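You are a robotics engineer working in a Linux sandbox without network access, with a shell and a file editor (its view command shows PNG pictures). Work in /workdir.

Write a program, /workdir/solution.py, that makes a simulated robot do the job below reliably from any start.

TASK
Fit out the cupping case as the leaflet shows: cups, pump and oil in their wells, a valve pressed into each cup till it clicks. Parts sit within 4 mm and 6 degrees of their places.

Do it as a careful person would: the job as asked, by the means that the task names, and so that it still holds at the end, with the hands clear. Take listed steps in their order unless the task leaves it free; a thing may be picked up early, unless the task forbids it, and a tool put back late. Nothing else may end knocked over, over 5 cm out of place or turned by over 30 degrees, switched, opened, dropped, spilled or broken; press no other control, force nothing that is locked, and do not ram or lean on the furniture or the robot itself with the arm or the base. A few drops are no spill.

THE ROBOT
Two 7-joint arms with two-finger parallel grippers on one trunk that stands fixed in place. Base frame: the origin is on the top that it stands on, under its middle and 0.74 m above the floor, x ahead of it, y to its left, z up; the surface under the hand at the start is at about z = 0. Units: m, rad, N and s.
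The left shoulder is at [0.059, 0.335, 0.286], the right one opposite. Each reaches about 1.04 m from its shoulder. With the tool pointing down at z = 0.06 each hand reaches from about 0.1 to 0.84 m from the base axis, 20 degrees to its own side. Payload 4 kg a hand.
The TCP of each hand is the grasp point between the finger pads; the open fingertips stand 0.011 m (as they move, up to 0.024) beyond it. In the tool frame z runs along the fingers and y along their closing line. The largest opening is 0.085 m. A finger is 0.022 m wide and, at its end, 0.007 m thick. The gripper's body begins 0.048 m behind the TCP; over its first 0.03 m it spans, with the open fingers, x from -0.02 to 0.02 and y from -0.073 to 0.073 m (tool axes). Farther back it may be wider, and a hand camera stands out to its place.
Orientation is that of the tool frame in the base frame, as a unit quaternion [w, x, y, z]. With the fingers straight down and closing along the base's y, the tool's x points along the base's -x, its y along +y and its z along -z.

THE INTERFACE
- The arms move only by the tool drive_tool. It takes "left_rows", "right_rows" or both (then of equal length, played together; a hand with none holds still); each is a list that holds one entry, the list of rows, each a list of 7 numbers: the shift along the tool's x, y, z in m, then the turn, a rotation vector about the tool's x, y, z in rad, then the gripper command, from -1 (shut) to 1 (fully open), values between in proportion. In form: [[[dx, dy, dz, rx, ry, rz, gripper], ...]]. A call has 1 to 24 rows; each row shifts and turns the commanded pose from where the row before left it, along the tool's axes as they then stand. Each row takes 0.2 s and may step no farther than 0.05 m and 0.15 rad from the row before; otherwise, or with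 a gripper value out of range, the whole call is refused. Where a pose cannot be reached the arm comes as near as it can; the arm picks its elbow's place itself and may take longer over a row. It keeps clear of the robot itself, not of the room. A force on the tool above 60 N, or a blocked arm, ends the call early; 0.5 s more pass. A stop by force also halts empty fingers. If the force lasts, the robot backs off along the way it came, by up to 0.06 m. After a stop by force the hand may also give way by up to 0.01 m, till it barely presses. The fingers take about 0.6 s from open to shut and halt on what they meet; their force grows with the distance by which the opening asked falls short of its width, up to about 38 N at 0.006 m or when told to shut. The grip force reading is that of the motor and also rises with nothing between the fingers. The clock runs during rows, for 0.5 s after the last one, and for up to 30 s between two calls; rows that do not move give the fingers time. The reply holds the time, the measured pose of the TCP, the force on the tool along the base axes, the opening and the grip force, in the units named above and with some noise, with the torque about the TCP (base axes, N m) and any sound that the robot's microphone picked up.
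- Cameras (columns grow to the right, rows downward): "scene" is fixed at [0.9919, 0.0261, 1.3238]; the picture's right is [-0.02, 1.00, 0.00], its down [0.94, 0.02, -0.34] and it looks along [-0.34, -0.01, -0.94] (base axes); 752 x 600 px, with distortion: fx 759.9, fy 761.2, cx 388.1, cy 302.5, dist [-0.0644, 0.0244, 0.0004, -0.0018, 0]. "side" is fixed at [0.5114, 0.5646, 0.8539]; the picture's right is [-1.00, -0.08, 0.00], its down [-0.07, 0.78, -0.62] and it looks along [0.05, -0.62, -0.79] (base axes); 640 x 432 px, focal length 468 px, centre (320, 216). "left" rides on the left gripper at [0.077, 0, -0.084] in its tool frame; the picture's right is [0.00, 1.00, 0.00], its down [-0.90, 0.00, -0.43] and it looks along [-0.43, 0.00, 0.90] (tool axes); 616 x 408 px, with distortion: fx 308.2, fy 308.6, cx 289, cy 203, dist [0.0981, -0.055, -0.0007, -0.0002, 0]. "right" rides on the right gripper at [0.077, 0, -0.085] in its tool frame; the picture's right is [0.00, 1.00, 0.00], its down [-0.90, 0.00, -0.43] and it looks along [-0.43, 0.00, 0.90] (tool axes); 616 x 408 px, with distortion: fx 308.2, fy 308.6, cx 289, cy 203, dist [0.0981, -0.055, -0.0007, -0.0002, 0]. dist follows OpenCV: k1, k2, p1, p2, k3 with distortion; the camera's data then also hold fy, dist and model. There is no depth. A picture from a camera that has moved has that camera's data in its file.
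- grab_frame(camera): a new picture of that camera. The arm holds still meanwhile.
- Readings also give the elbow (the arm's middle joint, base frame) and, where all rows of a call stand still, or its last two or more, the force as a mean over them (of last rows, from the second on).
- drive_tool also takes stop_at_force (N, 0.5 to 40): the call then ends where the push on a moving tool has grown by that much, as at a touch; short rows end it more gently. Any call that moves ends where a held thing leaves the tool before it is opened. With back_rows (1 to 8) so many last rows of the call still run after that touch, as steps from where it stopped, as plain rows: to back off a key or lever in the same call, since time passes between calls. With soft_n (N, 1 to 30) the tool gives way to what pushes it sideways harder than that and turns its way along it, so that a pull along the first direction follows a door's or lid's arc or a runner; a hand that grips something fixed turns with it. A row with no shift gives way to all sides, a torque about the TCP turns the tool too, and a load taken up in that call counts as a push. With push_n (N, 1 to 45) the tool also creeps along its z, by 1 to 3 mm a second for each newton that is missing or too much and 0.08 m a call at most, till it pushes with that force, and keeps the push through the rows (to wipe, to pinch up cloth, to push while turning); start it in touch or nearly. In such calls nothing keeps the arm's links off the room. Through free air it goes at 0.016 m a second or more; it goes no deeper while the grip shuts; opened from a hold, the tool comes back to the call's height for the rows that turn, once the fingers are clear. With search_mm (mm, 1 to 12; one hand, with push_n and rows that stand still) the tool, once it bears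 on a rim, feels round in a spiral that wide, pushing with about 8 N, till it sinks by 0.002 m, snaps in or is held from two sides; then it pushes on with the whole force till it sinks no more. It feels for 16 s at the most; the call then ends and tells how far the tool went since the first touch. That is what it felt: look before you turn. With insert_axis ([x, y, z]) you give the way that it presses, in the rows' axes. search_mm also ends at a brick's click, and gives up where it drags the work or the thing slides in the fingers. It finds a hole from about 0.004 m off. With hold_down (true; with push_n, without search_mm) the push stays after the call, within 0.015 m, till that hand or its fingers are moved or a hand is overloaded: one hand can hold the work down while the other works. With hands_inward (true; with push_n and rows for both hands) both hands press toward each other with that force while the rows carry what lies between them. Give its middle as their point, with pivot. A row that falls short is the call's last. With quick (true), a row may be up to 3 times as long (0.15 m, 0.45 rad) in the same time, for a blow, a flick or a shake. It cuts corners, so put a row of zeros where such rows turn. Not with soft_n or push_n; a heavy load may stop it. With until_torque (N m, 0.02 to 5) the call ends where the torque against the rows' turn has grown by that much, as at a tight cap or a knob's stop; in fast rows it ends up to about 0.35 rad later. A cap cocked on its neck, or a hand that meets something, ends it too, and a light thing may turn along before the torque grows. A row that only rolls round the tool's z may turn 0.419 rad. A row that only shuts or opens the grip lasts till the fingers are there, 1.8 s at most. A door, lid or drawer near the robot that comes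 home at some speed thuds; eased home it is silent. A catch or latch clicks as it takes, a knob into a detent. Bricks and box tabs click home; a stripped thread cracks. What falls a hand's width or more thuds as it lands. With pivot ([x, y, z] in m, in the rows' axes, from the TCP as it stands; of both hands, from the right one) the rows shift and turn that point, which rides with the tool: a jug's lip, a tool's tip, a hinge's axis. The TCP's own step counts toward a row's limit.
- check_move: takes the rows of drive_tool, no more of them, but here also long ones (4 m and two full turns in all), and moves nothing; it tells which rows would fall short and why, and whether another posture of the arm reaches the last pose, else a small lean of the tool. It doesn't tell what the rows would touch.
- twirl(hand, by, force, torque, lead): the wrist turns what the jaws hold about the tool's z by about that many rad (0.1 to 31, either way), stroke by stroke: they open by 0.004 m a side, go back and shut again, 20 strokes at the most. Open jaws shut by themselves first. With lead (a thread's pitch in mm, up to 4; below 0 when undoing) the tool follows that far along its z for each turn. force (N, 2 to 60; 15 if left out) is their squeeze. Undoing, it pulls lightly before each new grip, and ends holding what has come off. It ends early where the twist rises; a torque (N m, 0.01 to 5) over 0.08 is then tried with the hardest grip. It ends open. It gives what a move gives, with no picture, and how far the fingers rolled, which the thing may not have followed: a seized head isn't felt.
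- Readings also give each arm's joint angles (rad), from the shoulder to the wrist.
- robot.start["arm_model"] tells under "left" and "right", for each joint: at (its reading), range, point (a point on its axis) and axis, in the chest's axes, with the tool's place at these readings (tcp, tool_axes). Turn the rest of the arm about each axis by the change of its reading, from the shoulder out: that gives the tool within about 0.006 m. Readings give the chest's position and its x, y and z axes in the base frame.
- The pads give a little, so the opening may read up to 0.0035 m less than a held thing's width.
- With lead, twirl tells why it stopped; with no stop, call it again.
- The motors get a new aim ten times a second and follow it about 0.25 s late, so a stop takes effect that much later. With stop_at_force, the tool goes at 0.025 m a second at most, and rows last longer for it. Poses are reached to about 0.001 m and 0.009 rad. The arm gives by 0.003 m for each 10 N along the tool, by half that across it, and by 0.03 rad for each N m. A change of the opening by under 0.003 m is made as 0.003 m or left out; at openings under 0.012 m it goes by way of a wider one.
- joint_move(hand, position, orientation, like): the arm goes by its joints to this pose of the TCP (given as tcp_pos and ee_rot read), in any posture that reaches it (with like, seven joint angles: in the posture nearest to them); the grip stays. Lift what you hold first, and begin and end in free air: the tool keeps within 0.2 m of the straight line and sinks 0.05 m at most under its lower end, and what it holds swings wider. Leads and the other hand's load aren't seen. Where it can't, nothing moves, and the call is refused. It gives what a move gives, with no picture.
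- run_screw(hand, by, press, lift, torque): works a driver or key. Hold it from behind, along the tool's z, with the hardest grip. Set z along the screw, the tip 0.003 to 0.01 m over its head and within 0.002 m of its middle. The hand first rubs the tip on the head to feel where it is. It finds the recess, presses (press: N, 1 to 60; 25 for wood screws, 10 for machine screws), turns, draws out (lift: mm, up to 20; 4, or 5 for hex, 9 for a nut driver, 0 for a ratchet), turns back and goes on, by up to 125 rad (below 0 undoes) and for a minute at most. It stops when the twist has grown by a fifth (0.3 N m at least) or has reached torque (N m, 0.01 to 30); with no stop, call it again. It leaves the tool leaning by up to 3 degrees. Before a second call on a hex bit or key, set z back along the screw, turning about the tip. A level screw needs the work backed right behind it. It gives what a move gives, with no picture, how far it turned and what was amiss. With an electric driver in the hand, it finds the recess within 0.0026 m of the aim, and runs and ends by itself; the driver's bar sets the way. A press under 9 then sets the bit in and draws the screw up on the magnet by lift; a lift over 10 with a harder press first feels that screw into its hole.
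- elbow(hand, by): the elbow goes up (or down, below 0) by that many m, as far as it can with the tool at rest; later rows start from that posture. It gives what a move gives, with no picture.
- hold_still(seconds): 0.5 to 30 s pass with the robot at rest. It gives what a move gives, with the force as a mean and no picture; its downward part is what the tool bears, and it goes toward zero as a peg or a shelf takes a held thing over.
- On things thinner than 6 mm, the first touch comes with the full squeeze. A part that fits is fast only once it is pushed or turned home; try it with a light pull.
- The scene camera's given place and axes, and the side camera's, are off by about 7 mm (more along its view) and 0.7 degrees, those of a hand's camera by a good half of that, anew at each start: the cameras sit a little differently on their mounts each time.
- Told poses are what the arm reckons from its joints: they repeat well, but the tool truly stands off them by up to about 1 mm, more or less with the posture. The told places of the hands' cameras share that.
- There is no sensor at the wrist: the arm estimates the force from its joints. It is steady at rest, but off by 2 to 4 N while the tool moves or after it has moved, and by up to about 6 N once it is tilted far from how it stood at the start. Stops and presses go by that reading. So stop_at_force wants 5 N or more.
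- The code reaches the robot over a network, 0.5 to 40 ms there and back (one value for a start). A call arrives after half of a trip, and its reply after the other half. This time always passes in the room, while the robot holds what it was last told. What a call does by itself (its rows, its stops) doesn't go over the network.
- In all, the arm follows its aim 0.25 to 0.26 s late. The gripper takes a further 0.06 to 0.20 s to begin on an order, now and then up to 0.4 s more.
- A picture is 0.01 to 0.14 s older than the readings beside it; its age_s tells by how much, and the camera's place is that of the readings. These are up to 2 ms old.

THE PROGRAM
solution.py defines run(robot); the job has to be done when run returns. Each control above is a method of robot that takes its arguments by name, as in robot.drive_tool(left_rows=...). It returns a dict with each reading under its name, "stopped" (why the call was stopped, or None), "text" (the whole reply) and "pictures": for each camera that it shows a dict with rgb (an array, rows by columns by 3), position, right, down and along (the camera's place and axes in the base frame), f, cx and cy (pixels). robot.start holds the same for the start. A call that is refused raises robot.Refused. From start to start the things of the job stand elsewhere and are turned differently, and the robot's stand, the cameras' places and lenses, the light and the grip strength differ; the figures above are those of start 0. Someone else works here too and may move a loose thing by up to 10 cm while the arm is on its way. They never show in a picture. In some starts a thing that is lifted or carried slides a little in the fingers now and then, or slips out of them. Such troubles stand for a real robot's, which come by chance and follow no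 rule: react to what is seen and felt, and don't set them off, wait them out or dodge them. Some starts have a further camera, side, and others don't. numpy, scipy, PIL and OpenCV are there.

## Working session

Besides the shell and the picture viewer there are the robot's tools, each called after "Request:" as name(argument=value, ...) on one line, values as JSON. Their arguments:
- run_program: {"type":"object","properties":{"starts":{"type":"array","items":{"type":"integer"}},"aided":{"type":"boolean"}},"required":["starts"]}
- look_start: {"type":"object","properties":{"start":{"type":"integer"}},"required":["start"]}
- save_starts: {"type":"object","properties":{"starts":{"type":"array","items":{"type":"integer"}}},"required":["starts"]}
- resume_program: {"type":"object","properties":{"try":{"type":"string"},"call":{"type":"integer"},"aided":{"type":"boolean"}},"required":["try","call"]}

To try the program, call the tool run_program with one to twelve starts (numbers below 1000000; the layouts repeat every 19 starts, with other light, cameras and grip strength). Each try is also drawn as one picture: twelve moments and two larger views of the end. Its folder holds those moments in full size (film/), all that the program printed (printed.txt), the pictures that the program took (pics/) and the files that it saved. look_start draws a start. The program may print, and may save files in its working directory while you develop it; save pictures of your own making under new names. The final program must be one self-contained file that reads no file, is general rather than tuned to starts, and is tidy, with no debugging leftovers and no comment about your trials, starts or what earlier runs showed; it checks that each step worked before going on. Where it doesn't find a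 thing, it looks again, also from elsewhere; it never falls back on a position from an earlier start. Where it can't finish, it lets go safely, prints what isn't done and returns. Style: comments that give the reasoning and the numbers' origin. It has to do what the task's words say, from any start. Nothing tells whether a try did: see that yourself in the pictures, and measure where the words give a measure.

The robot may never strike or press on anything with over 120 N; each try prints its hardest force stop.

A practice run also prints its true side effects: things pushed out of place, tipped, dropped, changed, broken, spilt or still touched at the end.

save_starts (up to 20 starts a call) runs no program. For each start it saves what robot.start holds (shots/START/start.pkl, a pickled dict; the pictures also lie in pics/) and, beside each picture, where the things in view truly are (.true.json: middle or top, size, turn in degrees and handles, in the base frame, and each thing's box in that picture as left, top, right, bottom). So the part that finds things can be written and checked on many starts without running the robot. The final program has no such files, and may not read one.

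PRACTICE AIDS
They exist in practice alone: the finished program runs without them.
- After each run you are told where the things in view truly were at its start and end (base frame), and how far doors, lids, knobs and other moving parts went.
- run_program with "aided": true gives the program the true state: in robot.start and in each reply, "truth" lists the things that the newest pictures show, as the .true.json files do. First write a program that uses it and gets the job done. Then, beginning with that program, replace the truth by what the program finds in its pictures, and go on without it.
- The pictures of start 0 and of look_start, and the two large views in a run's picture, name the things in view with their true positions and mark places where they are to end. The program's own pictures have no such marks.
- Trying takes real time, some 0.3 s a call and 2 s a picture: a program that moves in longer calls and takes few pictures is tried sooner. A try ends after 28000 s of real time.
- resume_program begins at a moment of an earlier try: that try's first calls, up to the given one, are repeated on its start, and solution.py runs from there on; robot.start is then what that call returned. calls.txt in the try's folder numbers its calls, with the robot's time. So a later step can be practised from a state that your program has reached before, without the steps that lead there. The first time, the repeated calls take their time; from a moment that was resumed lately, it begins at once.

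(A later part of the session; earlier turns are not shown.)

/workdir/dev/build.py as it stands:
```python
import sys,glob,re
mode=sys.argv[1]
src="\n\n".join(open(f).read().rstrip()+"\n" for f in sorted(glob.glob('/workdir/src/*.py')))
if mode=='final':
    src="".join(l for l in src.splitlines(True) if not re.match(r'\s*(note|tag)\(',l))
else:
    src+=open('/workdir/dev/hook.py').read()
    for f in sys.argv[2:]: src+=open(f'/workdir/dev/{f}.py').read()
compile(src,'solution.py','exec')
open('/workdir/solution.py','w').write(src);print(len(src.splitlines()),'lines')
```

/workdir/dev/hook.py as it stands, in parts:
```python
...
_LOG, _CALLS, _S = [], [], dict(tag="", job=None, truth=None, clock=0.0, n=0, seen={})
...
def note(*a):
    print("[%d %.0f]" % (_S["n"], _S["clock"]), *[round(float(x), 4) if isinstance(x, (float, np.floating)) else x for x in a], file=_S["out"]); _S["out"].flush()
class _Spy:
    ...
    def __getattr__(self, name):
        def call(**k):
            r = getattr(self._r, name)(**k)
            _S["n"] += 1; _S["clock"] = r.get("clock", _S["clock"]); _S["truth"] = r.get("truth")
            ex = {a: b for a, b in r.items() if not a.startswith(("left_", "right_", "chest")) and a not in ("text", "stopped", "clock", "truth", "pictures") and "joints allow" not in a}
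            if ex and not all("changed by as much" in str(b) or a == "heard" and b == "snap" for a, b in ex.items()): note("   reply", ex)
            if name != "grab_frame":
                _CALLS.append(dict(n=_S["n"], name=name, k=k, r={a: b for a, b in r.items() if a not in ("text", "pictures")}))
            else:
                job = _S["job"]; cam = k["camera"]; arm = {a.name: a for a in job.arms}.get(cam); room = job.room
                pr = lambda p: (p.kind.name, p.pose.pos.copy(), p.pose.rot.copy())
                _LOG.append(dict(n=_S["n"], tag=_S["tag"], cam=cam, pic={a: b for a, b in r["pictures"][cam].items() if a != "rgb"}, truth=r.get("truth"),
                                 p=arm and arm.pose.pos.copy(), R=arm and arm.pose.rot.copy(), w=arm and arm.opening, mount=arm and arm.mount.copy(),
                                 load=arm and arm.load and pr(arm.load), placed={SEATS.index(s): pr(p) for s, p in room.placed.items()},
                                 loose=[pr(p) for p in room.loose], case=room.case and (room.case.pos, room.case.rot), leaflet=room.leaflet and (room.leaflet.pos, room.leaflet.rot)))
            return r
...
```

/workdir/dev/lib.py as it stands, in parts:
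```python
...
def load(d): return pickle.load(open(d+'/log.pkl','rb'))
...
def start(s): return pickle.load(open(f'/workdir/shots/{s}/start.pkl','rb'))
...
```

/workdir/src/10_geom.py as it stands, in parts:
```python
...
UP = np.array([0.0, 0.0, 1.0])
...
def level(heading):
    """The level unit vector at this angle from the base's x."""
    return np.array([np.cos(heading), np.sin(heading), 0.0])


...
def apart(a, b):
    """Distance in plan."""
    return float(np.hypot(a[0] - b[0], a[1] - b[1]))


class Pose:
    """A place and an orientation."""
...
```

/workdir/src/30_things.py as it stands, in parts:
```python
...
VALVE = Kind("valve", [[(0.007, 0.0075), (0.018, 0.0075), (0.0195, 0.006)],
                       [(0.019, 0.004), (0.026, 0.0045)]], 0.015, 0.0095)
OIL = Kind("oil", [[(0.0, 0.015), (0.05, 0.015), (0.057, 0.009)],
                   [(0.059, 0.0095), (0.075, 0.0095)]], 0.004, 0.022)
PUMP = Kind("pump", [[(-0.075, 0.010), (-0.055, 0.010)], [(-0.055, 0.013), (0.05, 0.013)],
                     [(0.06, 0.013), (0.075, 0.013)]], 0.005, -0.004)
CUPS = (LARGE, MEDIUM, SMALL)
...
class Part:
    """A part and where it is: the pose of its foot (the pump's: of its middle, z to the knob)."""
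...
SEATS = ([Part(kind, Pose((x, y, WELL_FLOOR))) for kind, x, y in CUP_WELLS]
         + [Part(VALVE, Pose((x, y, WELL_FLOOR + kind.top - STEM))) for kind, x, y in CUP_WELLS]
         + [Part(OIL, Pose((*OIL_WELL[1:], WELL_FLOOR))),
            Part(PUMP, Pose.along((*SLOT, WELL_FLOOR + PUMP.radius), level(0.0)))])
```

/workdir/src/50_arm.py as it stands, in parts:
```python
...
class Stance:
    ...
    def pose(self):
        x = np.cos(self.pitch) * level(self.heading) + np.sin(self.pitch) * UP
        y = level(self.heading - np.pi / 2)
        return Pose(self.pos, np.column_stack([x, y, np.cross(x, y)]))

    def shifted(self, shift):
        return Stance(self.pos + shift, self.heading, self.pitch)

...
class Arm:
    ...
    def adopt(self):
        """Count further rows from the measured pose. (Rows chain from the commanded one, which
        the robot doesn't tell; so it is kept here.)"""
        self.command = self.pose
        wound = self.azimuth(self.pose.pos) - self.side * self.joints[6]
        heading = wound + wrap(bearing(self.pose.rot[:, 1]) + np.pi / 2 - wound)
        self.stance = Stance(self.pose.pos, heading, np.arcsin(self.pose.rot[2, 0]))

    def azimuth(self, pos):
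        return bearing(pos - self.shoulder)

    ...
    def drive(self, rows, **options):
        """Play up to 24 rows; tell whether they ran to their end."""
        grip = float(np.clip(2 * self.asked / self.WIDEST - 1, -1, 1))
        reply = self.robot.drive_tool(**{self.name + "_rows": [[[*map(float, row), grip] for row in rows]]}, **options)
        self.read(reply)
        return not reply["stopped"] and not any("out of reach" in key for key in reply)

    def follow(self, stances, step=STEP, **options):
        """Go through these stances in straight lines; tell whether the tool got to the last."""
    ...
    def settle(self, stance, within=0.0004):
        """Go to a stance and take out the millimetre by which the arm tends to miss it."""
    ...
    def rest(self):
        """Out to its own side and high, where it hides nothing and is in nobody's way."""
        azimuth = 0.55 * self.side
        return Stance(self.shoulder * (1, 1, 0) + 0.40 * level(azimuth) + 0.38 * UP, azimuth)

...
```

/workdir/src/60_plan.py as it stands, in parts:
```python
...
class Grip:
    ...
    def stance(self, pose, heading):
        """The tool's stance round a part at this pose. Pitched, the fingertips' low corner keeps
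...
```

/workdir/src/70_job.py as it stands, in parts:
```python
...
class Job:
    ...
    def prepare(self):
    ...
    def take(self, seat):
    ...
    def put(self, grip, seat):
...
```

View /workdir/runs/009_start0/film.png

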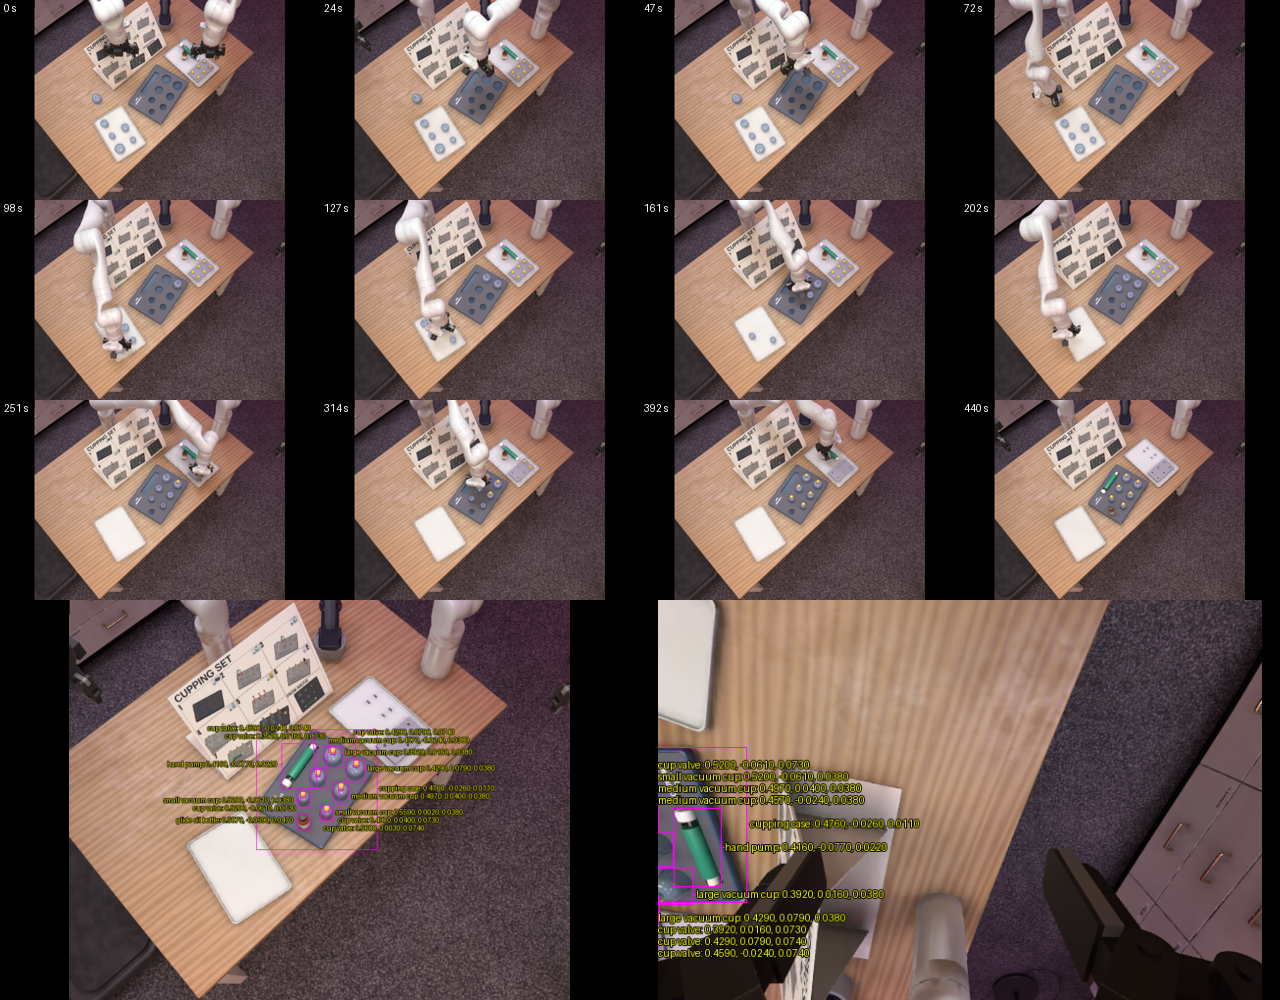

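```bash
cd /workdir && sed -i 's/"clock", "truth", "pictures") and/"clock", "truth", "pictures", "taken") and/' dev/hook.py && cat > dev/press.py <<'E'
import pickle,sys,numpy as np
from scipy.spatial.transform import Rotation as Rot
np.set_printoptions(suppress=True,precision=1,linewidth=200,sign=' ')
C=pickle.load(open(sys.argv[1]+'/calls.pkl','rb'))
for rng in sys.argv[2:]:
    a,b=map(int,rng.split('-'));p0=None;print('--',rng)
    for c in C:
        if a<=c['n']<=b:
            r=c['r'];n='left' if 'left_rows' in c['k'] else 'right';p=np.array(r[n+'_tcp_pos']);q=r[n+'_ee_rot'];R=Rot.from_quat([*q[1:],q[0]]).as_matrix()
            near=lambda key:min([t for t in r['truth'] if key in t['name']],key=lambda t:np.hypot(*(np.array(t['centre'])-p)[:2]))
            v,u=near('cup valve'),near('vacuum')
            if p0 is None: p0=np.array(u['centre'])*[1,1,0];R0=R;A=np.array([R[:,0]*[1,1,0]/np.hypot(*R[:2,0]),R[:,1],[0,0,1]])
            print(c['n'],'tcp',A@(p-p0)*1e3,'rot',Rot.from_matrix(R0.T@R).as_rotvec()*1e3,'F',A@r[n+'_force'],'w',r[n+'_opening'],'valve',A@(v['centre']-p0)*1e3,v['tilt'],'cup',(A@(u['centre']-p0)*1e3),u['tilt'],r.get('heard',''))
E
python3 dev/press.py runs/009_start0 194-203 225-237 286-298 320-332
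```

```text
-- 194-203
194 tcp [ -0.6  -0.1 102.2] rot [ 0.  0.  0.] F [ 1.5 -0.7  0.3] w 0.0148 valve [-1. -0. 82.] 0 cup [ 0. -0. 38.] 0 
196 tcp [   0.5    0.1  100.2] rot [ 2.  0. -0.] F [ 0.4  0.2  2.5] w 0.0148 valve [ 0. -0. 80.] 0 cup [ 0. -0. 38.] 0 
197 tcp [  0.5   0.   99. ] rot [ 2.  0. -0.] F [-0.4  0.7  6. ] w 0.0148 valve [  1.   0.  79.] 0 cup [  1.   0.  38.] 0 
198 tcp [ 0.3 -0.1 98. ] rot [ 1.9  4.   2. ] F [ 0.2  0.8  9.6] w 0.0148 valve [  1.   0.  78.] 0 cup [  1.   0.  38.] 0 
199 tcp [ 0.5 -0.1 97.2] rot [ 3.9  4.1 -0. ] F [-0.2  0.6 13.2] w 0.0148 valve [  1.   0.  77.] 0 cup [  1.   0.  38.] 0 
200 tcp [ 0.4 -0.1 94.3] rot [ 3.9  4.1 -0. ] F [-0.6 -0.  13.8] w 0.0148 valve [  1.   0.  74.] 0 cup [  1.   0.  38.] 0 snap
201 tcp [-0.1  0.2 94.2] rot [ 2.  2.  2.] F [ 1.5 -0.1  4.9] w 0.0148 valve [-0.  1. 74.] 0 cup [-0.  1. 38.] 0 
202 tcp [-0.2  0.4 92.8] rot [-0.  2.  2.] F [ 0.3 -1.1  2.8] w 0.0204 valve [-0.  1. 74.] 0 cup [-0.  1. 38.] 0 
203 tcp [ -0.8  -0.5 124.6] rot [ 2.  2.  2.] F [ 1.   0.   0.2] w 0.0204 valve [-0.  1. 74.] 0 cup [-0.  1. 38.] 0 
-- 225-237
225 tcp [   0.6    0.7  103.7] rot [ 0.  0.  0.] F [ 1.5 -0.3  1.7] w 0.0148 valve [  0.2   1.3  83. ] 0 cup [  0.    0.2  38. ] 0 
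227 tcp [   0.8    0.8  101.1] rot [ 0.  0.  0.] F [ 1.5 -0.7  3.8] w 0.0148 valve [  0.    0.3  80. ] 0 cup [  0.2   1.1  38. ] 0 
228 tcp [  0.6   0.8  99.9] rot [ 0.  0.  0.] F [ 0.5  0.2  8.4] w 0.0148 valve [  0.    0.3  79. ] 0 cup [  0.2   1.1  38. ] 0 
229 tcp [  0.6   0.7  99.4] rot [ 0.  0.  0.] F [-0.3  1.6 12.3] w 0.0148 valve [  0.    0.3  79. ] 0 cup [  0.    0.2  38. ] 0 
230 tcp [  0.8   0.6  99. ] rot [ 0.  0.  0.] F [-1.1  3.6 18.3] w 0.0148 valve [  0.    0.3  78. ] 0 cup [  0.    0.2  38. ] 0 
231 tcp [  0.9   0.1  97.8] rot [ 2.  -0.2 -2. ] F [-1.7  3.2 20.1] w 0.0148 valve [  0.    0.3  77. ] 0 cup [  0.    0.2  38. ] 0 
232 tcp [ 1.6 -0.1 97. ] rot [ 5.6 -4.6 -2. ] F [-2.4  4.4 24.4] w 0.0148 valve [  1.    0.1  77. ] 2 cup [  0.    0.2  38. ] 0 
233 tcp [  3.1   0.2  94.2] rot [ 7.8 -2.8 -0. ] F [  0.1   2.7  23.7] w 0.0148 valve [ 2.  -0.1 76. ] 9 cup [  0.    0.2  38. ] 0 
234 tcp [  2.3   0.1  90.9] rot [ 7.8 -2.8 -0. ] F [  1.    2.9  22.7] w 0.0148 valve [  1.    0.1  74. ] 4 cup [  0.    0.2  38. ] 0 snap
235 tcp [  1.4   0.4  90.6] rot [ 1.2 -8.2 -2. ] F [ 1.2  0.3  3. ] w 0.0148 valve [  0.    0.3  73. ] 4 cup [-1.   0.3 38. ] 0 
236 tcp [  1.5   0.4  90.6] rot [ 1.2 -8.2 -2. ] F [ 1.3  0.2  2. ] w 0.0216 valve [  0.    0.3  73. ] 4 cup [  0.    0.2  38. ] 0 
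237 tcp [   2.     0.8  125.2] rot [ 3.4 -6.4 -2. ] F [ 0.6 -1.1  0.7] w 0.0216 valve [  0.    0.3  73. ] 4 cup [  0.    0.2  38. ] 0 
-- 286-298
286 tcp [ -0.5   0.4 104.6] rot [ 0.  0.  0.] F [ 0.8  0.2  1.1] w 0.0148 valve [  0.    0.4  84. ] 0 cup [  0.    0.2  38. ] 0 
288 tcp [ -0.2   0.2 101.4] rot [ 4.1  1.7  2. ] F [ 0.5  0.8  2.3] w 0.0148 valve [  0.    0.4  81. ] 0 cup [  0.    0.2  38. ] 0 
289 tcp [ -0.1   0.  100.7] rot [ 4.1  1.7  2. ] F [-1.2  1.7  6.1] w 0.0148 valve [  0.    0.4  80. ] 0 cup [  0.    0.2  38. ] 0 
290 tcp [ 0.1 -0.1 99.9] rot [ 4.1  1.7  2. ] F [-2.   3.2 10.6] w 0.0148 valve [  0.    0.3  79. ] 0 cup [  0.    0.2  38. ] 0 
291 tcp [ 0.3 -0.3 99.4] rot [ 4.1  1.7  2. ] F [-2.6  4.6 14.4] w 0.0148 valve [  1.    0.2  78. ] 0 cup [ 0.9 -1.  38. ] 0 
292 tcp [ 0.3 -0.5 98.2] rot [ 6.1  1.6  2. ] F [-4.1  4.9 19. ] w 0.0148 valve [  1.    0.2  77. ] 0 cup [ 0.9 -1.  38. ] 0 
293 tcp [ 0.3 -0.5 97.8] rot [ 6.1  1.6  2. ] F [-4.8  5.4 22.4] w 0.0148 valve [  1.    0.2  77. ] 1 cup [ 0.9 -1.  38. ] 0 
294 tcp [ 1.6 -0.6 96.3] rot [ 8.5  7.4  2.1] F [-2.5  4.6 24.6] w 0.0148 valve [  2.    0.1  76. ] 7 cup [  1.   0.  38.] 0 
295 tcp [ 1.8 -0.4 93. ] rot [ 10.8  11.3   2.1] F [-0.7  2.8 23.3] w 0.0148 valve [  2.   0.  74.] 9 cup [ 0.9 -1.  38. ] 0 snap
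296 tcp [ 1.  -0.  93.1] rot [ 2.1  1.9  2. ] F [ 1.1  0.1  3.3] w 0.0148 valve [  1.    0.2  74. ] 9 cup [-1.   0.3 38. ] 0 
297 tcp [ 1. -0. 93.] rot [ 2.1  1.8  2.1] F [ 1.1 -0.1  2.4] w 0.0204 valve [  1.    0.2  74. ] 9 cup [-1.   0.3 38. ] 0 
298 tcp [  1.4  -0.9 125.9] rot [ 4.1  1.7  2. ] F [ 0.8 -0.3  0. ] w 0.0204 valve [  1.    0.2  74. ] 9 cup [-1.   0.3 38. ] 0 
-- 320-332
320 tcp [  0.8  -0.7 103.6] rot [ 0.  0.  0.] F [ 0.1  0.6  1.4] w 0.0148 valve [  0.    0.2  82. ] 0 cup [  0.    0.1  38. ] 0 
322 tcp [  1.   -0.7 101.7] rot [ 0.  0.  0.] F [ 0.1  0.6  3.1] w 0.0148 valve [  0.    0.2  81. ] 0 cup [  0.    0.1  38. ] 1 
323 tcp [  1.1  -0.8 100.8] rot [ 0.  0.  0.] F [-1.3  0.7  6.5] w 0.0148 valve [  0.    0.2  80. ] 0 cup [  0.    0.1  38. ] 1 
324 tcp [  1.2  -0.8 100.3] rot [ 0.  0.  0.] F [-2.6  0.8  9.7] w 0.0148 valve [  0.    0.2  79. ] 0 cup [  0.    0.1  38. ] 1 
325 tcp [ 1.5 -0.9 99.6] rot [ 0.  0.  0.] F [-4.2  0.8 14.1] w 0.0148 valve [ 1.4 -0.1 79. ] 0 cup [  0.    0.1  38. ] 1 
326 tcp [ 1.7 -0.9 98.5] rot [-0.6  1.9  0. ] F [-4.4  0.5 18.3] w 0.0148 valve [ 1.4 -0.1 77. ] 0 cup [  0.    0.1  38. ] 1 
327 tcp [ 1.6 -0.9 98.4] rot [-1.7  5.7  0. ] F [-4.5  1.2 20.8] w 0.0148 valve [ 1.4 -0.1 77. ] 0 cup [  0.    0.1  38. ] 1 
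328 tcp [ 2.4 -1.  96.6] rot [-0.4  8.2  0. ] F [-3.2  1.  22.6] w 0.0148 valve [ 1.4 -0.1 76. ] 7 cup [  0.    0.1  38. ] 0 
329 tcp [ 2.7 -1.  94.2] rot [-1.6 12.1  0. ] F [-2.7  0.5 22.3] w 0.0148 valve [ 1.4 -0.1 74. ] 7 cup [  0.    0.1  38. ] 1 snap
330 tcp [ 3.1 -1.  94.4] rot [-0.6  1.9  0. ] F [ 0.7  0.4  3.6] w 0.0148 valve [  2.2   0.5  74. ] 7 cup [  0.    0.1  38. ] 1 
331 tcp [ 2.7 -1.2 94. ] rot [-0.6  1.9  0. ] F [ 0.4  0.1  2.2] w 0.0204 valve [ 1.4 -0.1 74. ] 6 cup [  0.    0.1  38. ] 0 
332 tcp [  2.4  -1.  125.7] rot [-0.6  1.9  0. ] F [-0.2 -0.5 -0.3] w 0.0204 valve [ 1.4 -0.1 74. ] 6 cup [  0.    0.1  38. ] 0 
```

```bash
cd /workdir && cat > dev/resume.py <<'E'

# ---- resume from an earlier try: RES = (folder, call, first seat) ----
_KINDS = {k.name: k for k in (*CUPS, VALVE, OIL, PUMP)}
def _restore(job):
    L = pickle.load(open('/workdir/runs/%s/log.pkl' % RES[0], 'rb')); e = [e for e in L if e['n'] <= RES[1]][-1]
    mk = lambda t: Part(_KINDS[t[0]], Pose(t[1], t[2])); room = job.room
    room.case, room.leaflet = Pose(*e['case']), Pose(*e['leaflet'])
    room.loose = [mk(t) for t in e['loose']]; room.placed = {SEATS[i]: mk(t) for i, t in e['placed'].items()}
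    for arm in job.arms:
        arm.mount = [x for x in L if x['cam'] == arm.name and x['n'] <= RES[1] + 60][-1]['mount'] if arm.name == e['cam'] else [x for x in L if x['cam'] == arm.name][-1]['mount']
        arm.asked = arm.opening if arm.opening < 0.084 else arm.WIDEST
        if apart(arm.pose.pos, arm.rest().pos) > 0.02: job.busy = arm
    _S['n'] = RES[1]
_ainit = Arm.__init__
def _ainit2(self, robot, name):
    if name + '_tcp_pos' not in robot.start or 'arm_model' not in robot.start:
        C = [c for c in pickle.load(open('/workdir/runs/%s/calls.pkl' % RES[0], 'rb')) if c['n'] <= RES[1]]
        s0 = pickle.load(open('/workdir/shots/0/start.pkl', 'rb'))
        robot.start = {'arm_model': s0['arm_model'], 'chest position': s0['chest position'], **C[-1]['r'], **robot.start}
    _ainit(self, robot, name)
Arm.__init__ = _ainit2
Job.prepare = _restore
E
cat > dev/xp.py <<'E'
RES = ('009_start0', 176, 6)
PLAN = [('force', 0, 0), ('force', 1, 0), ('force', -1, 0), ('push', 0, 0), ('search', 1, 0), ('force', 0, 1)]
def _state(arm):
    t = min([t for t in _S['truth'] if 'cup valve' in t['name']], key=lambda t: apart(t['centre'], arm.pose.pos))
    u = min([t for t in _S['truth'] if 'vacuum' in t['name']], key=lambda t: apart(t['centre'], arm.pose.pos))
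    return "v%d/%d°/c%d°" % (t['centre'][2] * 1e3, t['tilt'], u['tilt'])
def _press(self, arm, target):
    how, dx, dy = PLAN.pop(0); R = target.pose.rot
    target = target.shifted(1e-3 * (dx * level(target.heading) + dy * R[:, 1]))
    arm.settle(target.shifted(0.0095 * UP), 0.0003)
    arm.sounds.clear(); idle = arm.force.copy(); log = []
    rad = level(arm.azimuth(arm.pose.pos)); A = np.array([rad, np.cross(UP, rad), UP])
    def rec():
        F = A @ (arm.force - idle); log.append("%.1f F(%.0f,%.0f,%.0f)%s" % ((arm.pose.pos[2] - target.pos[2]) * 1e3, *F, _state(arm)))
    if how in ('force', 'plain', 'ff'):
        for _ in range(18):
            side = (arm.force - idle) * (1, 1, 0) * (0.0004 if how == 'force' else 0)
            arm.follow([arm.stance.shifted(side - 0.003 * UP)], 0.002); rec()
            if arm.sounds or arm.force[2] - idle[2] > 36 or arm.pose.pos[2] < target.pos[2] - 0.004: break
    elif how == 'soft':
        for _ in range(6):
            arm.follow([arm.stance.shifted(-0.008 * UP)], 0.002, soft_n=1); rec()
            if arm.sounds or arm.force[2] - idle[2] > 36 or arm.pose.pos[2] < target.pos[2] - 0.004: break
    elif how == 'push':
        for f in (10, 18, 26, 34):
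            arm.drive([np.zeros(6)] * 8, push_n=f); arm.adopt(); rec()
            if arm.sounds: break
    elif how == 'search':
        arm.drive([np.zeros(6)] * 3, push_n=28, search_mm=3); arm.adopt(); rec()
    note("PRESS", how, dx, dy, "tw %.1f" % (target.heading - arm.azimuth(target.pos)), " | ".join(log), arm.sounds, A @ (arm.stance.pos - arm.pose.pos) * 1e3)
    arm.follow([arm.stance.shifted(arm.pose.pos - arm.stance.pos)], 0.01)
Job.press = _press
_look = Arm.look
def _look2(self):
    if _S['tag'] in ('gripped', 'near', 'placed', 'around') and hasattr(self, 'lastview'): self.lastview.truth = _S['truth']; return self.lastview
    self.lastview = _look(self); return self.lastview
Arm.look = _look2
def _jrun(self):
    self.prepare()
    for seat in SEATS[RES[2]:RES[2] + len(PLAN)]: self.put(self.take(seat), seat)
Job.run = _jrun
E
python3 dev/build.py dev aided resume xp
```

```text
1129 lines
```

Request:
resume_program(try="009_start0", call=176, aided=true)

```text
start 0: the program ran to its end; ended at 417 s after 182 calls; force stops 0; side effects: none; picture: runs/010_start0/film.png
truly, at the start (base frame, m): cupping case middle [0.476, -0.026, 0.011], turned -31.0 degrees; large vacuum cup middle [0.519, -0.366, 0.029], turned -137.0 degrees; large vacuum cup middle [0.791, -0.216, 0.033], turned 125.0 degrees; medium vacuum cup middle [0.661, -0.308, 0.033], turned 125.0 degrees; medium vacuum cup middle [0.68, -0.196, 0.033], turned 125.0 degrees; small vacuum cup middle [0.726, -0.262, 0.033], turned 125.0 degrees; small vacuum cup middle [0.745, -0.15, 0.033], turned 125.0 degrees; hand pump middle [0.208, 0.15, 0.017], turned -135.0 degrees; glide oil bottle middle [0.245, 0.119, 0.042], turned 17.0 degrees; cup valve middle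 [0.375, 0.198, 0.018], turned 135.0 degrees; cup valve middle [0.343, 0.166, 0.018], turned 135.0 degrees; cup valve middle [0.339, 0.233, 0.018], turned 135.0 degrees; cup valve middle [0.308, 0.202, 0.018], turned 135.0 degrees; cup valve middle [0.304, 0.269, 0.018], turned 135.0 degrees; cup valve middle [0.272, 0.237, 0.018], turned 135.0 degrees; leaflet middle [0.241, -0.203, 0.133], turned 135.0 degrees
truly, at the end (base frame, m): cupping case middle [0.476, -0.026, 0.011], turned -31.0 degrees; large vacuum cup middle [0.429, 0.08, 0.038], turned -84.0 degrees; large vacuum cup middle [0.392, 0.016, 0.038], turned 139.0 degrees; medium vacuum cup middle [0.458, -0.024, 0.038], turned 161.0 degrees; medium vacuum cup middle [0.497, 0.04, 0.038], turned 130.0 degrees; small vacuum cup middle [0.521, -0.062, 0.038], turned 125.0 degrees; small vacuum cup middle [0.559, 0.002, 0.038], turned 117.0 degrees; hand pump middle [0.208, 0.15, 0.017], turned -135.0 degrees; glide oil bottle middle [0.245, 0.118, 0.042], turned 16.0 degrees; cup valve middle [0.393, 0.015, 0.077], turned 134.0 degrees; cup valve middle [0.429, 0.08, 0.074], turned 135.0 degrees; cup valve middle [0.459, -0.024, 0.073], turned 130.0 degrees; cup valve middle [0.496, 0.04, 0.074], turned 134.0 degrees; cup valve middle [0.52, -0.062, 0.073], turned 131.0 degrees; cup valve middle [0.627, 0.038, 0.008], turned 108.0 degrees; cup tray middle [0.703, -0.229, 0.006], turned 125.0 degrees
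```

```bash
cd /workdir; grep -vE 'grip|held' $(ls -d runs/* | tail -1)/out.txt | cut -c1-420
```

```text
[201 238] PRESS force 0 0 tw -0.8 6.8 F(-1,-0,2)v80/0°/c0° | 5.4 F(-1,-0,6)v78/0°/c0° | 4.4 F(-2,-2,8)v77/1°/c0° | 3.4 F(-3,1,14)v76/1°/c0° | 0.8 F(0,1,12)v74/1°/c0° ['snap'] [-2.63  -0.149 -6.299]
[205 242] placed  [-0.676  0.585  1.   ] tilt 0 135.0 case [ 0.476 -0.026]
[237 272] PRESS force 1 0 tw -1.0 7.6 F(-1,1,3)v80/2°/c0° | 6.8 F(-1,1,5)v79/2°/c0° | 6.2 F(-3,0,11)v79/2°/c0° | 5.9 F(-3,-1,14)v78/2°/c0° | 4.7 F(-2,-1,17)v77/2°/c0° | 4.2 F(-2,0,22)v77/2°/c0° | 3.0 F(-3,-0,24)v76/3°/c0° | 0.0 F(1,-0,24)v76/4°/c0° | -3.1 F(-1,0,25)v76/4°/c0° | -3.2 F(-2,0,31)v76/4°/c0° | -3.3 F(-2,0,36)v76/4°/c0° | -3.3 F(-4,-1,41)v76/4°/c0° [] [ -7.257   0.577 -23.2  ]
[241 276] placed BAD [ 1.437 -0.985  3.   ] tilt 5 134.0 case [ 0.476 -0.026]
[267 301] PRESS force -1 0 tw -0.6 6.0 F(-0,0,1)v79/11°/c1° | 5.7 F(-2,0,5)v79/11°/c1° | 4.9 F(-1,-0,8)v78/11°/c0° | 3.8 F(-3,-0,12)v77/11°/c0° | 2.8 F(-2,-1,14)v76/11°/c0° | 0.9 F(1,-1,15)v74/9°/c0° ['snap'] [-3.228  0.025 -9.402]
[271 305] placed  [-1.535  0.758  1.   ] tilt 9 134.0 case [ 0.476 -0.026]
[273 308]    TILTED {'name': 'cup valve', 'centre': [0.495, 0.04, 0.074], 'size': [0.015, 0.015, 0.026], 'yaw': 134.0, 'tilt': 9, 'foot_top_z': [0.06, 0.089]}
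[297 335] PRESS push 0 0 tw -0.8 5.5 F(-1,-0,10)v79/0°/c0° | 4.5 F(-4,-1,18)v78/1°/c0° | 1.5 F(-4,-2,25)v76/8°/c0° | -3.6 F(-8,-1,34)v73/4°/c0° ['snap'] [0. 0. 0.]
[301 340] placed  [ 0.577  0.188 -0.   ] tilt 4 130.0 case [ 0.476 -0.026]
[324 379]    reply {'the right tool went since the first touch': [-0.0005, 0.0001, -0.0011]}
[324 379] PRESS search 1 0 tw -0.0 5.3 F(-2,-1,8)v78/3°/c0° [] [0. 0. 0.]
[328 384] placed BAD [-62.251  37.841   1.   ] tilt 5 134.0 case [ 0.476 -0.026]
[330 387]    TILTED {'name': 'cup valve', 'centre': [0.627, 0.038, 0.008], 'size': [0.015, 0.015, 0.026], 'yaw': 108.0, 'tilt': 90, 'foot_top_z': [-0.001, 0.016]}
[354 411] PRESS force 0 1 tw 0.6 7.0 F(1,-1,1)v80/1°/c1° | 6.7 F(-2,-1,5)v79/1°/c2° | 5.9 F(-0,-1,8)v79/1°/c2° | 4.5 F(-2,-0,13)v77/1°/c2° | 4.0 F(-4,0,16)v77/1°/c1° | 0.6 F(-3,0,13)v73/1°/c0° ['snap'] [-2.95  -1.398 -9.098]
[358 417] placed  [-0.139 -0.729 -0.   ] tilt 1 131.0 case [ 0.476 -0.026]
[358 417] END real 277 s, cpu 2 s
```

```bash
cd /workdir && grep -E 'held|grip' runs/010_start0/out.txt | cut -c1-200; python3 dev/press.py runs/010_start0 253-268 224-238 316-327 | cut -c1-170
```

```text
[178 217] grip right 0.0 0.0 twist -1.0
[185 225] gripped 0.0148 37.3
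[188 228] held  [ 0.017  0.616 -0.1  ] tilt 0 [0.079, 0.105]
[207 245] grip right 0.0 0.0 twist -1.2
[214 252] gripped 0.0148 37.9
[217 255] held  [-0.108 -0.059 -0.3  ] tilt 0 [0.079, 0.105]
[243 279] grip right 0.0 0.0 twist -1.0
[250 286] gripped 0.0148 37.5
[253 290] held  [ 0.018  0.487 -0.101] tilt 0 [0.078, 0.104]
[273 308] grip right 0.0 0.0 twist -1.2
[283 317] gripped 0.0148 38.0
[286 321] held  [0.343 0.408 0.5  ] tilt 0 [0.079, 0.105]
[303 343] grip right 0.0 0.0 twist -0.6
[312 351] gripped 0.0148 38.0
[315 356] held  [-0.469  0.891 -0.302] tilt 0 [0.078, 0.104]
[330 387] grip right 0.12 0.0 twist -0.0
[337 395] gripped 0.0148 37.5
[340 400] held  [-0.376  0.826 -0.342] tilt 1 [0.08, 0.106]
-- 253-268
254 tcp [  0.1  -0.1 103.5] rot [ 0.  0.  0.] F [ 0.2 -0.9  2.8] w 0.0148 valve [-1.1  0.4 82. ] 0 cup [ 0.  -0.2 38. ] 0 
255 tcp [ -0.2  -1.8 104.3] rot [-9.9 -2.5 10. ] F [ 0.9  0.9  1.2] w 0.0148 valve [-1.  -0.6 83. ] 1 cup [ 0.  -0.2 38. ] 0 
256 tcp [  0.6  -0.7 104.3] rot [-9.9 -2.5  0. ] F [-0.4 -0.6  0.8] w 0.0148 valve [-0.1  0.5 83. ] 0 cup [ 0.  -0.2 38. ] 0 
257 tcp [ -0.6  -1.8 104.2] rot [ 0.  0.  0.] F [ 0.2 -0.8  0.6] w 0.0148 valve [-0.9 -1.6 83. ] 0 cup [ 0.  -0.2 38. ] 0 
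258 tcp [ -1.4  -1.9 104.1] rot [ 0.  0.  0.] F [ 0.7 -0.9  0.9] w 0.0148 valve [-1.9 -1.7 83. ] 0 cup [ 0.  -0.2 38. ] 0 
259 tcp [ -0.4  -1.2 104.6] rot [-9.9 -2.5  0. ] F [ 0.7 -0.9  0.3] w 0.0148 valve [-1.  -0.6 83. ] 0 cup [ 0.  -0.2 38. ] 0 
260 tcp [ -0.8  -0.  103.9] rot [-4.3  5.8  6. ] F [ 0.4 -0.6  0.9] w 0.0148 valve [-1.1  0.4 83. ] 0 cup [ 0.  -0.2 38. ] 0 
261 tcp [ -0.7  -1.5 103.3] rot [-6.2  3.7  6. ] F [ 0.4  0.4  1.2] w 0.0148 valve [-1.  -0.6 82. ] 0 cup [ 0.  -0.2 38. ] 0 
262 tcp [ -0.6  -1.2 100.4] rot [-6.1  1.7  6. ] F [-0.1  0.3  2.4] w 0.0148 valve [-1.  -0.6 79. ] 11 cup [ 1.  -0.1 38. ] 1 
263 tcp [ -0.5  -1.3 100.1] rot [-6.2  3.7  6. ] F [-1.2  1.   6.3] w 0.0148 valve [-1.  -0.6 79. ] 11 cup [ 1.  -0.1 38. ] 1 
264 tcp [-1.1 -1.2 99.3] rot [-6.3  5.7  6. ] F [-0.6  1.2  9.6] w 0.0148 valve [-2.  -0.7 78. ] 11 cup [ 1.  -0.1 38. ] 0 
265 tcp [-1.  -1.1 98.2] rot [-6.4  7.7  6. ] F [-1.7  1.9 12.7] w 0.0148 valve [-1.  -0.6 77. ] 11 cup [ 1.  -0.1 38. ] 0 
266 tcp [-0.9 -1.  97.2] rot [-4.4  7.8  6. ] F [-0.9  2.1 15.3] w 0.0148 valve [-1.  -0.6 76. ] 11 cup [ 1.  -0.1 38. ] 0 
267 tcp [-0.7 -1.1 95.3] rot [-0.6 12.   6. ] F [  1.3   0.3  15.8] w 0.0148 valve [-1.  -0.6 74. ] 9 cup [ 1.  -0.1 38. ] 0 snap
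268 tcp [-0.5 -1.2 95.3] rot [-6.2  3.7  6. ] F [-0.2  0.8  3. ] w 0.0148 valve [-1.  -0.6 74. ] 9 cup [ 1.  -0.1 38. ] 0 
-- 224-238
224 tcp [   1.5    0.2  102.6] rot [ 0.  0.  0.] F [ 0.1 -0.1  1. ] w 0.0148 valve [ 1.  -0.2 82. ] 0 cup [ 0. -0. 38.] 0 
225 tcp [   1.1    0.5  103.1] rot [ 1. 10. -0.] F [ 0.5 -0.4  0.7] w 0.0148 valve [  1.2   0.8  82. ] 0 cup [ 0. -0. 38.] 0 
226 tcp [  1.5  -0.3 101. ] rot [ 1. 10. -0.] F [-0.4  0.1  3.8] w 0.0148 valve [ 1.  -0.2 80. ] 2 cup [ 0. -0. 38.] 0 
227 tcp [  1.   -0.4 100.2] rot [  5.1  11.6   0. ] F [-0.7  0.   5.9] w 0.0148 valve [ 1.  -0.2 79. ] 2 cup [ 0. -0. 38.] 0 
228 tcp [ 1.4 -0.3 99.6] rot [  5.1  11.6   0. ] F [-1.2  1.5 11.3] w 0.0148 valve [ 1.  -0.2 79. ] 2 cup [ 0. -0. 38.] 0 
229 tcp [ 1.3 -0.3 99.3] rot [  7.3  13.4   2. ] F [-0.4  2.1 14.7] w 0.0148 valve [ 1.  -0.2 78. ] 2 cup [ 0. -0. 38.] 0 
230 tcp [ 1.  -0.2 98.1] rot [  9.5  15.2   2. ] F [  0.5   1.3  17.6] w 0.0148 valve [ 1.  -0.2 77. ] 2 cup [ 0. -0. 38.] 0 
231 tcp [ 0.9 -0.1 97.6] rot [ 11.7  16.9   0. ] F [-0.8  1.3 23. ] w 0.0148 valve [ 1.  -0.2 77. ] 2 cup [ 0. -0. 38.] 0 
232 tcp [ 1.6 -0.4 96.4] rot [ 13.7  16.8   0. ] F [-1.1  2.1 24.6] w 0.0148 valve [ 1.  -0.2 76. ] 3 cup [ 0. -0. 38.] 0 
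233 tcp [ 1.3 -0.1 93.4] rot [ 18.1  20.3   0. ] F [ 1.3 -1.1 24.2] w 0.0148 valve [ 1.  -0.2 76. ] 4 cup [ 0. -0. 38.] 0 
234 tcp [  1.5   0.1  90.3] rot [ 17.9  18.4   0. ] F [ 0.  -0.  26.1] w 0.0148 valve [ 1.  -0.2 76. ] 4 cup [ 0. -0. 38.] 0 
235 tcp [  1.5   0.1  90.2] rot [ 17.9  18.4   0. ] F [-0.9  1.4 31.5] w 0.0148 valve [ 1.  -0.2 76. ] 4 cup [ 0. -0. 38.] 0 
236 tcp [  1.5   0.2  90.1] rot [ 18.3  22.3   0. ] F [-0.9  1.6 36.5] w 0.0148 valve [ 1.  -0.2 76. ] 4 cup [ 0. -0. 38.] 0 
237 tcp [  1.4   0.2  90.1] rot [ 20.4  24.1   0. ] F [-0.7  3.  41.9] w 0.0148 valve [ 1.  -0.2 76. ] 4 cup [ 0. -0. 38.] 0 
238 tcp [  1.1   0.7  90.2] rot [ 0.8  8.  -0. ] F [ 0.3  0.3  3. ] w 0.0148 valve [  1.2   0.8  76. ] 5 cup [  0.2   1.   38. ] 0 
-- 316-327
316 tcp [  2.7  -1.8 101.7] rot [ 0.  0.  0.] F [-0.4 -0.3  2.3] w 0.0148 valve [ 1.9 -1.5 81. ] 0 cup [ 0.  -0.2 38. ] 0 
317 tcp [  1.3  -1.8 103.4] rot [-4.8  9.   8.8] F [ 0.   0.5  0.8] w 0.0148 valve [ 0.6 -1.2 83. ] 0 cup [ 0.  -0.2 38. ] 0 
318 tcp [ -0.  -1. 103.] rot [-4.8  9.  -0. ] F [-0.1  1.5 -0.1] w 0.0148 valve [-0.6  0.5 83. ] 0 cup [ 0.  -0.2 38. ] 0 
319 tcp [  1.6  -1.6 103. ] rot [-5.2 -3.6  8.8] F [ 0.7  0.2  0.9] w 0.0148 valve [ 0.  -0.4 83. ] 1 cup [ 0.  -0.2 38. ] 0 
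320 tcp [  1.6  -1.3 103.2] rot [-5.2 -3.6  8.8] F [ 0.8  0.1  1. ] w 0.0148 valve [ 0.  -0.4 83. ] 1 cup [ 0.  -0.2 38. ] 0 
321 tcp [  2.2  -1.2 102.6] rot [-4.8  9.   8.8] F [ 1.3  0.5  0. ] w 0.0148 valve [ 1.4 -0.6 82. ] 1 cup [ 0.  -0.2 38. ] 0 
322 tcp [  1.3  -1.6 102.2] rot [-2.9  9.6 -0. ] F [ 0.4  0.  -0.2] w 0.0148 valve [ 0.6 -1.2 82. ] 1 cup [ 0.  -0.2 38. ] 0 
323 tcp [  2.1  -1.4 103.1] rot [-5.7 -1.8  0. ] F [ 0.7 -0.3  0.3] w 0.0148 valve [ 1.4 -0.6 83. ] 2 cup [ 0.  -0.2 38. ] 0 
324 tcp [ 1.9 -1.8 98.5] rot [-9.  -4.8 15.1] F [-1.7  1.   8.8] w 0.0148 valve [ 1.4 -0.6 78. ] 3 cup [ 0.  -0.2 38. ] 0 
325 tcp [ 1.7 -1.7 98.5] rot [-4.4  0.8  8.8] F [-1.7  1.5  8.7] w 0.0148 valve [ 1.4 -0.6 78. ] 3 cup [ 0.  -0.2 38. ] 0 
326 tcp [ 1.6 -1.7 98.6] rot [-6.3  0.2  6.3] F [ 0.6 -0.5  0.3] w 0.0204 valve [ 69.6   5.8  12. ] 131 cup [ 0.  -0.2 38. ] 0 
327 tcp [  1.2  -3.7 122.7] rot [-4.4  0.8  6.3] F [-0.  -0.5 -0.7] w 0.0204 valve [-31. -67.  74.] 5 cup [ 0.  -0.2 38. ] 0 
```

```bash
cd /workdir && cat > /tmp/b.py <<'E'
import pickle,sys,numpy as np
from scipy.spatial.transform import Rotation as Rot
np.set_printoptions(suppress=True,precision=1,linewidth=200,sign=' ')
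C=pickle.load(open('runs/010_start0/calls.pkl','rb'));prev=None
for c in C:
    r=c['r'];p=np.array(r['right_tcp_pos']);q=r['right_ee_rot'];R=Rot.from_quat([*q[1:],q[0]]).as_matrix();j=np.array(r['right_joint angles'])
    if prev and (254<=c['n']<=262 or 316<=c['n']<=323 or 190<=c['n']<=196):
        rows=np.array(c['k']['right_rows'][0]);print(c['n'],len(rows),'cmd',rows[:,:6].sum(0)*1e3,'got',prev[1].T@(p-prev[0])*1e3,Rot.from_matrix(prev[1].T@R).as_rotvec()*1e3,'dq',(j-prev[2])*1e3)
    prev=p,R,j
E
python3 /tmp/b.py
```

```text
190 1 cmd [-0.  -0.5 -0.9 -0.  -0.1  6. ] got [ 0.3 -1.1 -1.3] [  0.   0.  10.] dq [ 3.  0.  2. -5. -4.  5. -7.]
191 1 cmd [-0.3  0.6  0.4 -0.  -0.1 -4. ] got [-0.  -0.  -0.1] [-0.  2.  0.] dq [ 0.  0.  0.  2.  0.  0.  0.]
192 1 cmd [-0.3  0.6  0.5 -0.  -2.1 -4. ] got [-1.1  1.   1.1] [  0.1  -8.  -10. ] dq [-7.  2. -7. -2. -1.  4. 13.]
193 1 cmd [ 0.   0.   0.5  0.   0.   0. ] got [-0.1 -0.   0.1] [ 0. -2. -0.] dq [ 0.  2.  0.  0.  0.  0.  0.]
194 1 cmd [ 0.9 -0.4 -0.2 -0.2  7.9  6. ] got [ 1.   0.  -0.2] [-0.1  8.  10. ] dq [  6.  -4.   7.   5.   1.  -9. -13.]
195 1 cmd [-0.1 -0.4 -0.  -0.  -0.1 -4. ] got [ 0.1 -1.  -0.3] [ 0.  0.  0.] dq [ 1.  2.  0. -3.  0.  3.  0.]
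196 1 cmd [-0.2  0.6  0.3 -0.  -0.1 -4. ] got [-0.1  0.9  1.6] [ -0.  -0. -10.] dq [-3.  0. -2.  3.  4. -5.  9.]
254 1 cmd [-0.5 -1.3  9.1  0.   0.   0. ] got [ 0.1 -1.1  8.9] [ 0.  0.  0.] dq [-11.  15. -25.   7.  23. -19. -19.]
255 1 cmd [ 0.1 -1.  -0.9 -6.1 -0.   2.3] got [-0.3 -1.6 -0.8] [-9.9 -2.5 10. ] dq [ 11.   4.   7. -12.   1.  14. -14.]
256 1 cmd [ 0.4  0.6 -0.1  3.8  2.5 -7.7] got [ 0.8  1.1  0. ] [ -0.   0. -10.] dq [-5.  0. -3. -2.  2.  0. 10.]
257 1 cmd [-0.4 -0.4 -0.1  3.8  2.5  2.3] got [-1.2 -1.1  0.1] [ 9.9  2.5 -0. ] dq [ -4.  -4.  -4.  10.  -3. -11.   2.]
258 1 cmd [-1.   0.   0.5 -0.   0.   0. ] got [-0.8 -0.1  0.1] [ 0.  0.  0.] dq [ 2. -1.  0.  4.  0. -1. -2.]
259 1 cmd [ 0.6  0.8  0.2 -6.1 -0.   2.3] got [ 0.9  0.7 -0.5] [-9.9 -2.5  0. ] dq [  3.   3.   5. -11.   3.  12.  -1.]
260 1 cmd [-0.3  0.1  0.7  3.8  2.5  2.3] got [-0.3  1.2  0.7] [ 5.6  8.3  6. ] dq [  0.  -5.   2.  16.  -2. -17.  -6.]
261 1 cmd [-0.  -1.1  0.  -1.8 -5.8 -3.7] got [ 0.  -1.5  0.6] [-1.9 -2.1 -0. ] dq [ 2.  3.  0. -7.  0.  5.  0.]
262 2 cmd [ 0.  0.  3.  0.  0.  0.] got [ 0.1  0.3  2.9] [ 0.1 -2.  -0. ] dq [ 0.  4.  0.  3.  2. -7. -1.]
316 1 cmd [ 1.  -0.3  9.3  0.   0.   0. ] got [ 1.  -1.1  9.5] [ 0.  0.  0.] dq [  3.  14.   3.   5.   2. -17.  -3.]
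317 1 cmd [-2.   0.4 -1.5 -4.4  4.5  5.2] got [-1.4 -0.  -1.7] [-4.8  9.   8.8] dq [  2. -12.   4.  17.   2. -16. -12.]
318 1 cmd [-0.5  0.4  0.2  0.4 -4.5 -3.7] got [-1.3  0.8  0.4] [ 0.   0.  -8.8] dq [-3. -2. -2.  7.  1. -4.  7.]
319 1 cmd [ 0.7 -0.4 -0.2  0.4 -4.5  5.2] got [ 1.6 -0.6  0. ] [ -0.4 -12.6   8.8] dq [  7.  11.   3. -26.  -1.  27.  -6.]
320 1 cmd [ 1.   0.   0.5  0.   0.   0. ] got [-0.   0.2 -0.2] [ 0.  0.  0.] dq [ 0.  0.  0.  0.  0. -2.  0.]
321 1 cmd [ 0.2 -0.   0.5  0.8  8.1 -3.6] got [ 0.7  0.1  0.6] [  0.4  12.6   0. ] dq [ -4.  -5.   0.  16.   0. -21.  -1.]
322 1 cmd [-0.5 -0.1 -0.1  0.4 -4.5 -3.7] got [-0.9 -0.4  0.4] [ 2.   0.6 -8.8] dq [-2. -2. -3.  5.  1. -4.  7.]
323 1 cmd [ 0.4  0.3 -0.5 -1.5 -5.1  5.2] got [ 0.8  0.2 -0.9] [ -2.8 -11.3  -0. ] dq [  6.   9.   3. -23.   0.  27.   1.]
```

```bash
cd /workdir && cat > /tmp/b.py <<'E'
import pickle,sys,numpy as np
from scipy.spatial.transform import Rotation as Rot
np.set_printoptions(suppress=True,precision=2,linewidth=200,sign=' ')
C=pickle.load(open('runs/009_start0/calls.pkl','rb'))+pickle.load(open('runs/010_start0/calls.pkl','rb'))
P=np.array([c['r']['right_tcp_pos'] for c in C if 'right_rows' in c['k'] and abs(c['r']['right_force'][2])<3.5])*1e3
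for per in (0.5,1,1.5,2): print('period',per,np.abs(np.exp(2j*np.pi*P/per).mean(0)))
best=[(max(np.arange(.4,3,.0005),key=lambda per:abs(np.exp(2j*np.pi*P[:,i]/per).mean()))) for i in range(3)];print(best,[abs(np.exp(2j*np.pi*P[:,i]/best[i]).mean()) for i in range(3)])
C=pickle.load(open('runs/010_start0/calls.pkl','rb'))
for c in C:
    if 254<=c['n']<=262 or 316<=c['n']<=323:
        r=c['r'];q=r['right_ee_rot'];R=Rot.from_quat([*q[1:],q[0]]);print(c['n'],np.array(r['right_tcp_pos'])*1e3,q,R.as_euler('ZYX')*1e3,R.as_rotvec()*1e3)
E
python3 /tmp/b.py
```

```text
period 0.5 [ 0.05  0.02  0.03]
period 1 [ 0.08  0.12  0.01]
period 1.5 [ 0.03  0.13  0.05]
period 2 [ 0.13  0.07  0.03]
[np.float64(2.0840000000000014), np.float64(2.763000000000002), np.float64(0.9685000000000005)] [np.float64(0.22969473302609295), np.float64(0.23391061302372665), np.float64(0.13736523440531967)]
254 [ 496.2   39.5  103.5] [-0.003, 0.999, 0.052, -0.001] [  104.02     1.68 -3135.5 ] [-3131.35  -162.99     3.13]
255 [ 495.7   41.1  104.3] [0.002, 0.999, 0.047, -0.002] [   94.02     4.18  3137.79] [3134.12  147.45   -6.27]
256 [ 496.6   40.1  104.3] [0.002, 0.999, 0.052, -0.002] [  104.       4.2   3137.81] [3133.35  163.1    -6.27]
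257 [ 495.3   41.1  104.2] [-0.003, 0.999, 0.052, -0.001] [  104.02     1.68 -3135.5 ] [-3131.35  -162.99     3.13]
258 [ 494.5   41.1  104.1] [-0.003, 0.999, 0.052, -0.001] [  104.02     1.68 -3135.5 ] [-3131.35  -162.99     3.13]
259 [ 495.5   40.5  104.6] [0.002, 0.999, 0.052, -0.002] [  104.       4.2   3137.81] [3133.35  163.1    -6.27]
260 [ 495.3   39.3  103.9] [-0.001, 0.999, 0.049, 0.002] [   98.02    -4.09 -3139.79] [-3135.82  -153.81    -6.28]
261 [ 495.2   40.8  103.3] [0.0, 0.999, 0.049, 0.001] [  98.02   -2.   3141.49] [ 3137.82   153.91     3.14]
262 [ 495.3   40.5  100.4] [0.0, 0.999, 0.049, 0.0] [   98.02     0.    3141.59] [ 3137.82   153.91     0.  ]
316 [ 560.5    4.6  101.7] [-0.002, 0.956, 0.292, -0.001] [  592.88     0.74 -3137.18] [-3000.74  -916.54     3.14]
317 [ 559.3    3.8  103.4] [-0.001, 0.958, 0.288, 0.004] [ 584.06   -8.23 3141.2 ] [-3006.64  -903.88   -12.55]
318 [ 558.7    2.4  103. ] [-0.001, 0.956, 0.292, 0.004] [ 592.88   -8.24 3141.17] [-3002.63  -917.12   -12.56]
319 [ 559.7    3.8  103. ] [0.001, 0.958, 0.288, -0.002] [  584.06     4.4   3140.83] [3006.66  903.88   -6.28]
320 [ 559.8    3.6  103.2] [0.001, 0.958, 0.288, -0.002] [  584.06     4.4   3140.83] [3006.66  903.88   -6.28]
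321 [ 560.4    3.9  102.6] [-0.001, 0.958, 0.288, 0.004] [ 584.06   -8.23 3141.2 ] [-3006.64  -903.88   -12.55]
322 [ 559.4    3.7  102.2] [-0.002, 0.956, 0.292, 0.004] [  592.87    -8.82 -3140.1 ] [-3000.71  -916.54   -12.56]
323 [ 560.2    4.   103.1] [0.001, 0.956, 0.292, -0.001] [  592.88     2.5   3140.26] [3002.65  917.13   -3.14]
```

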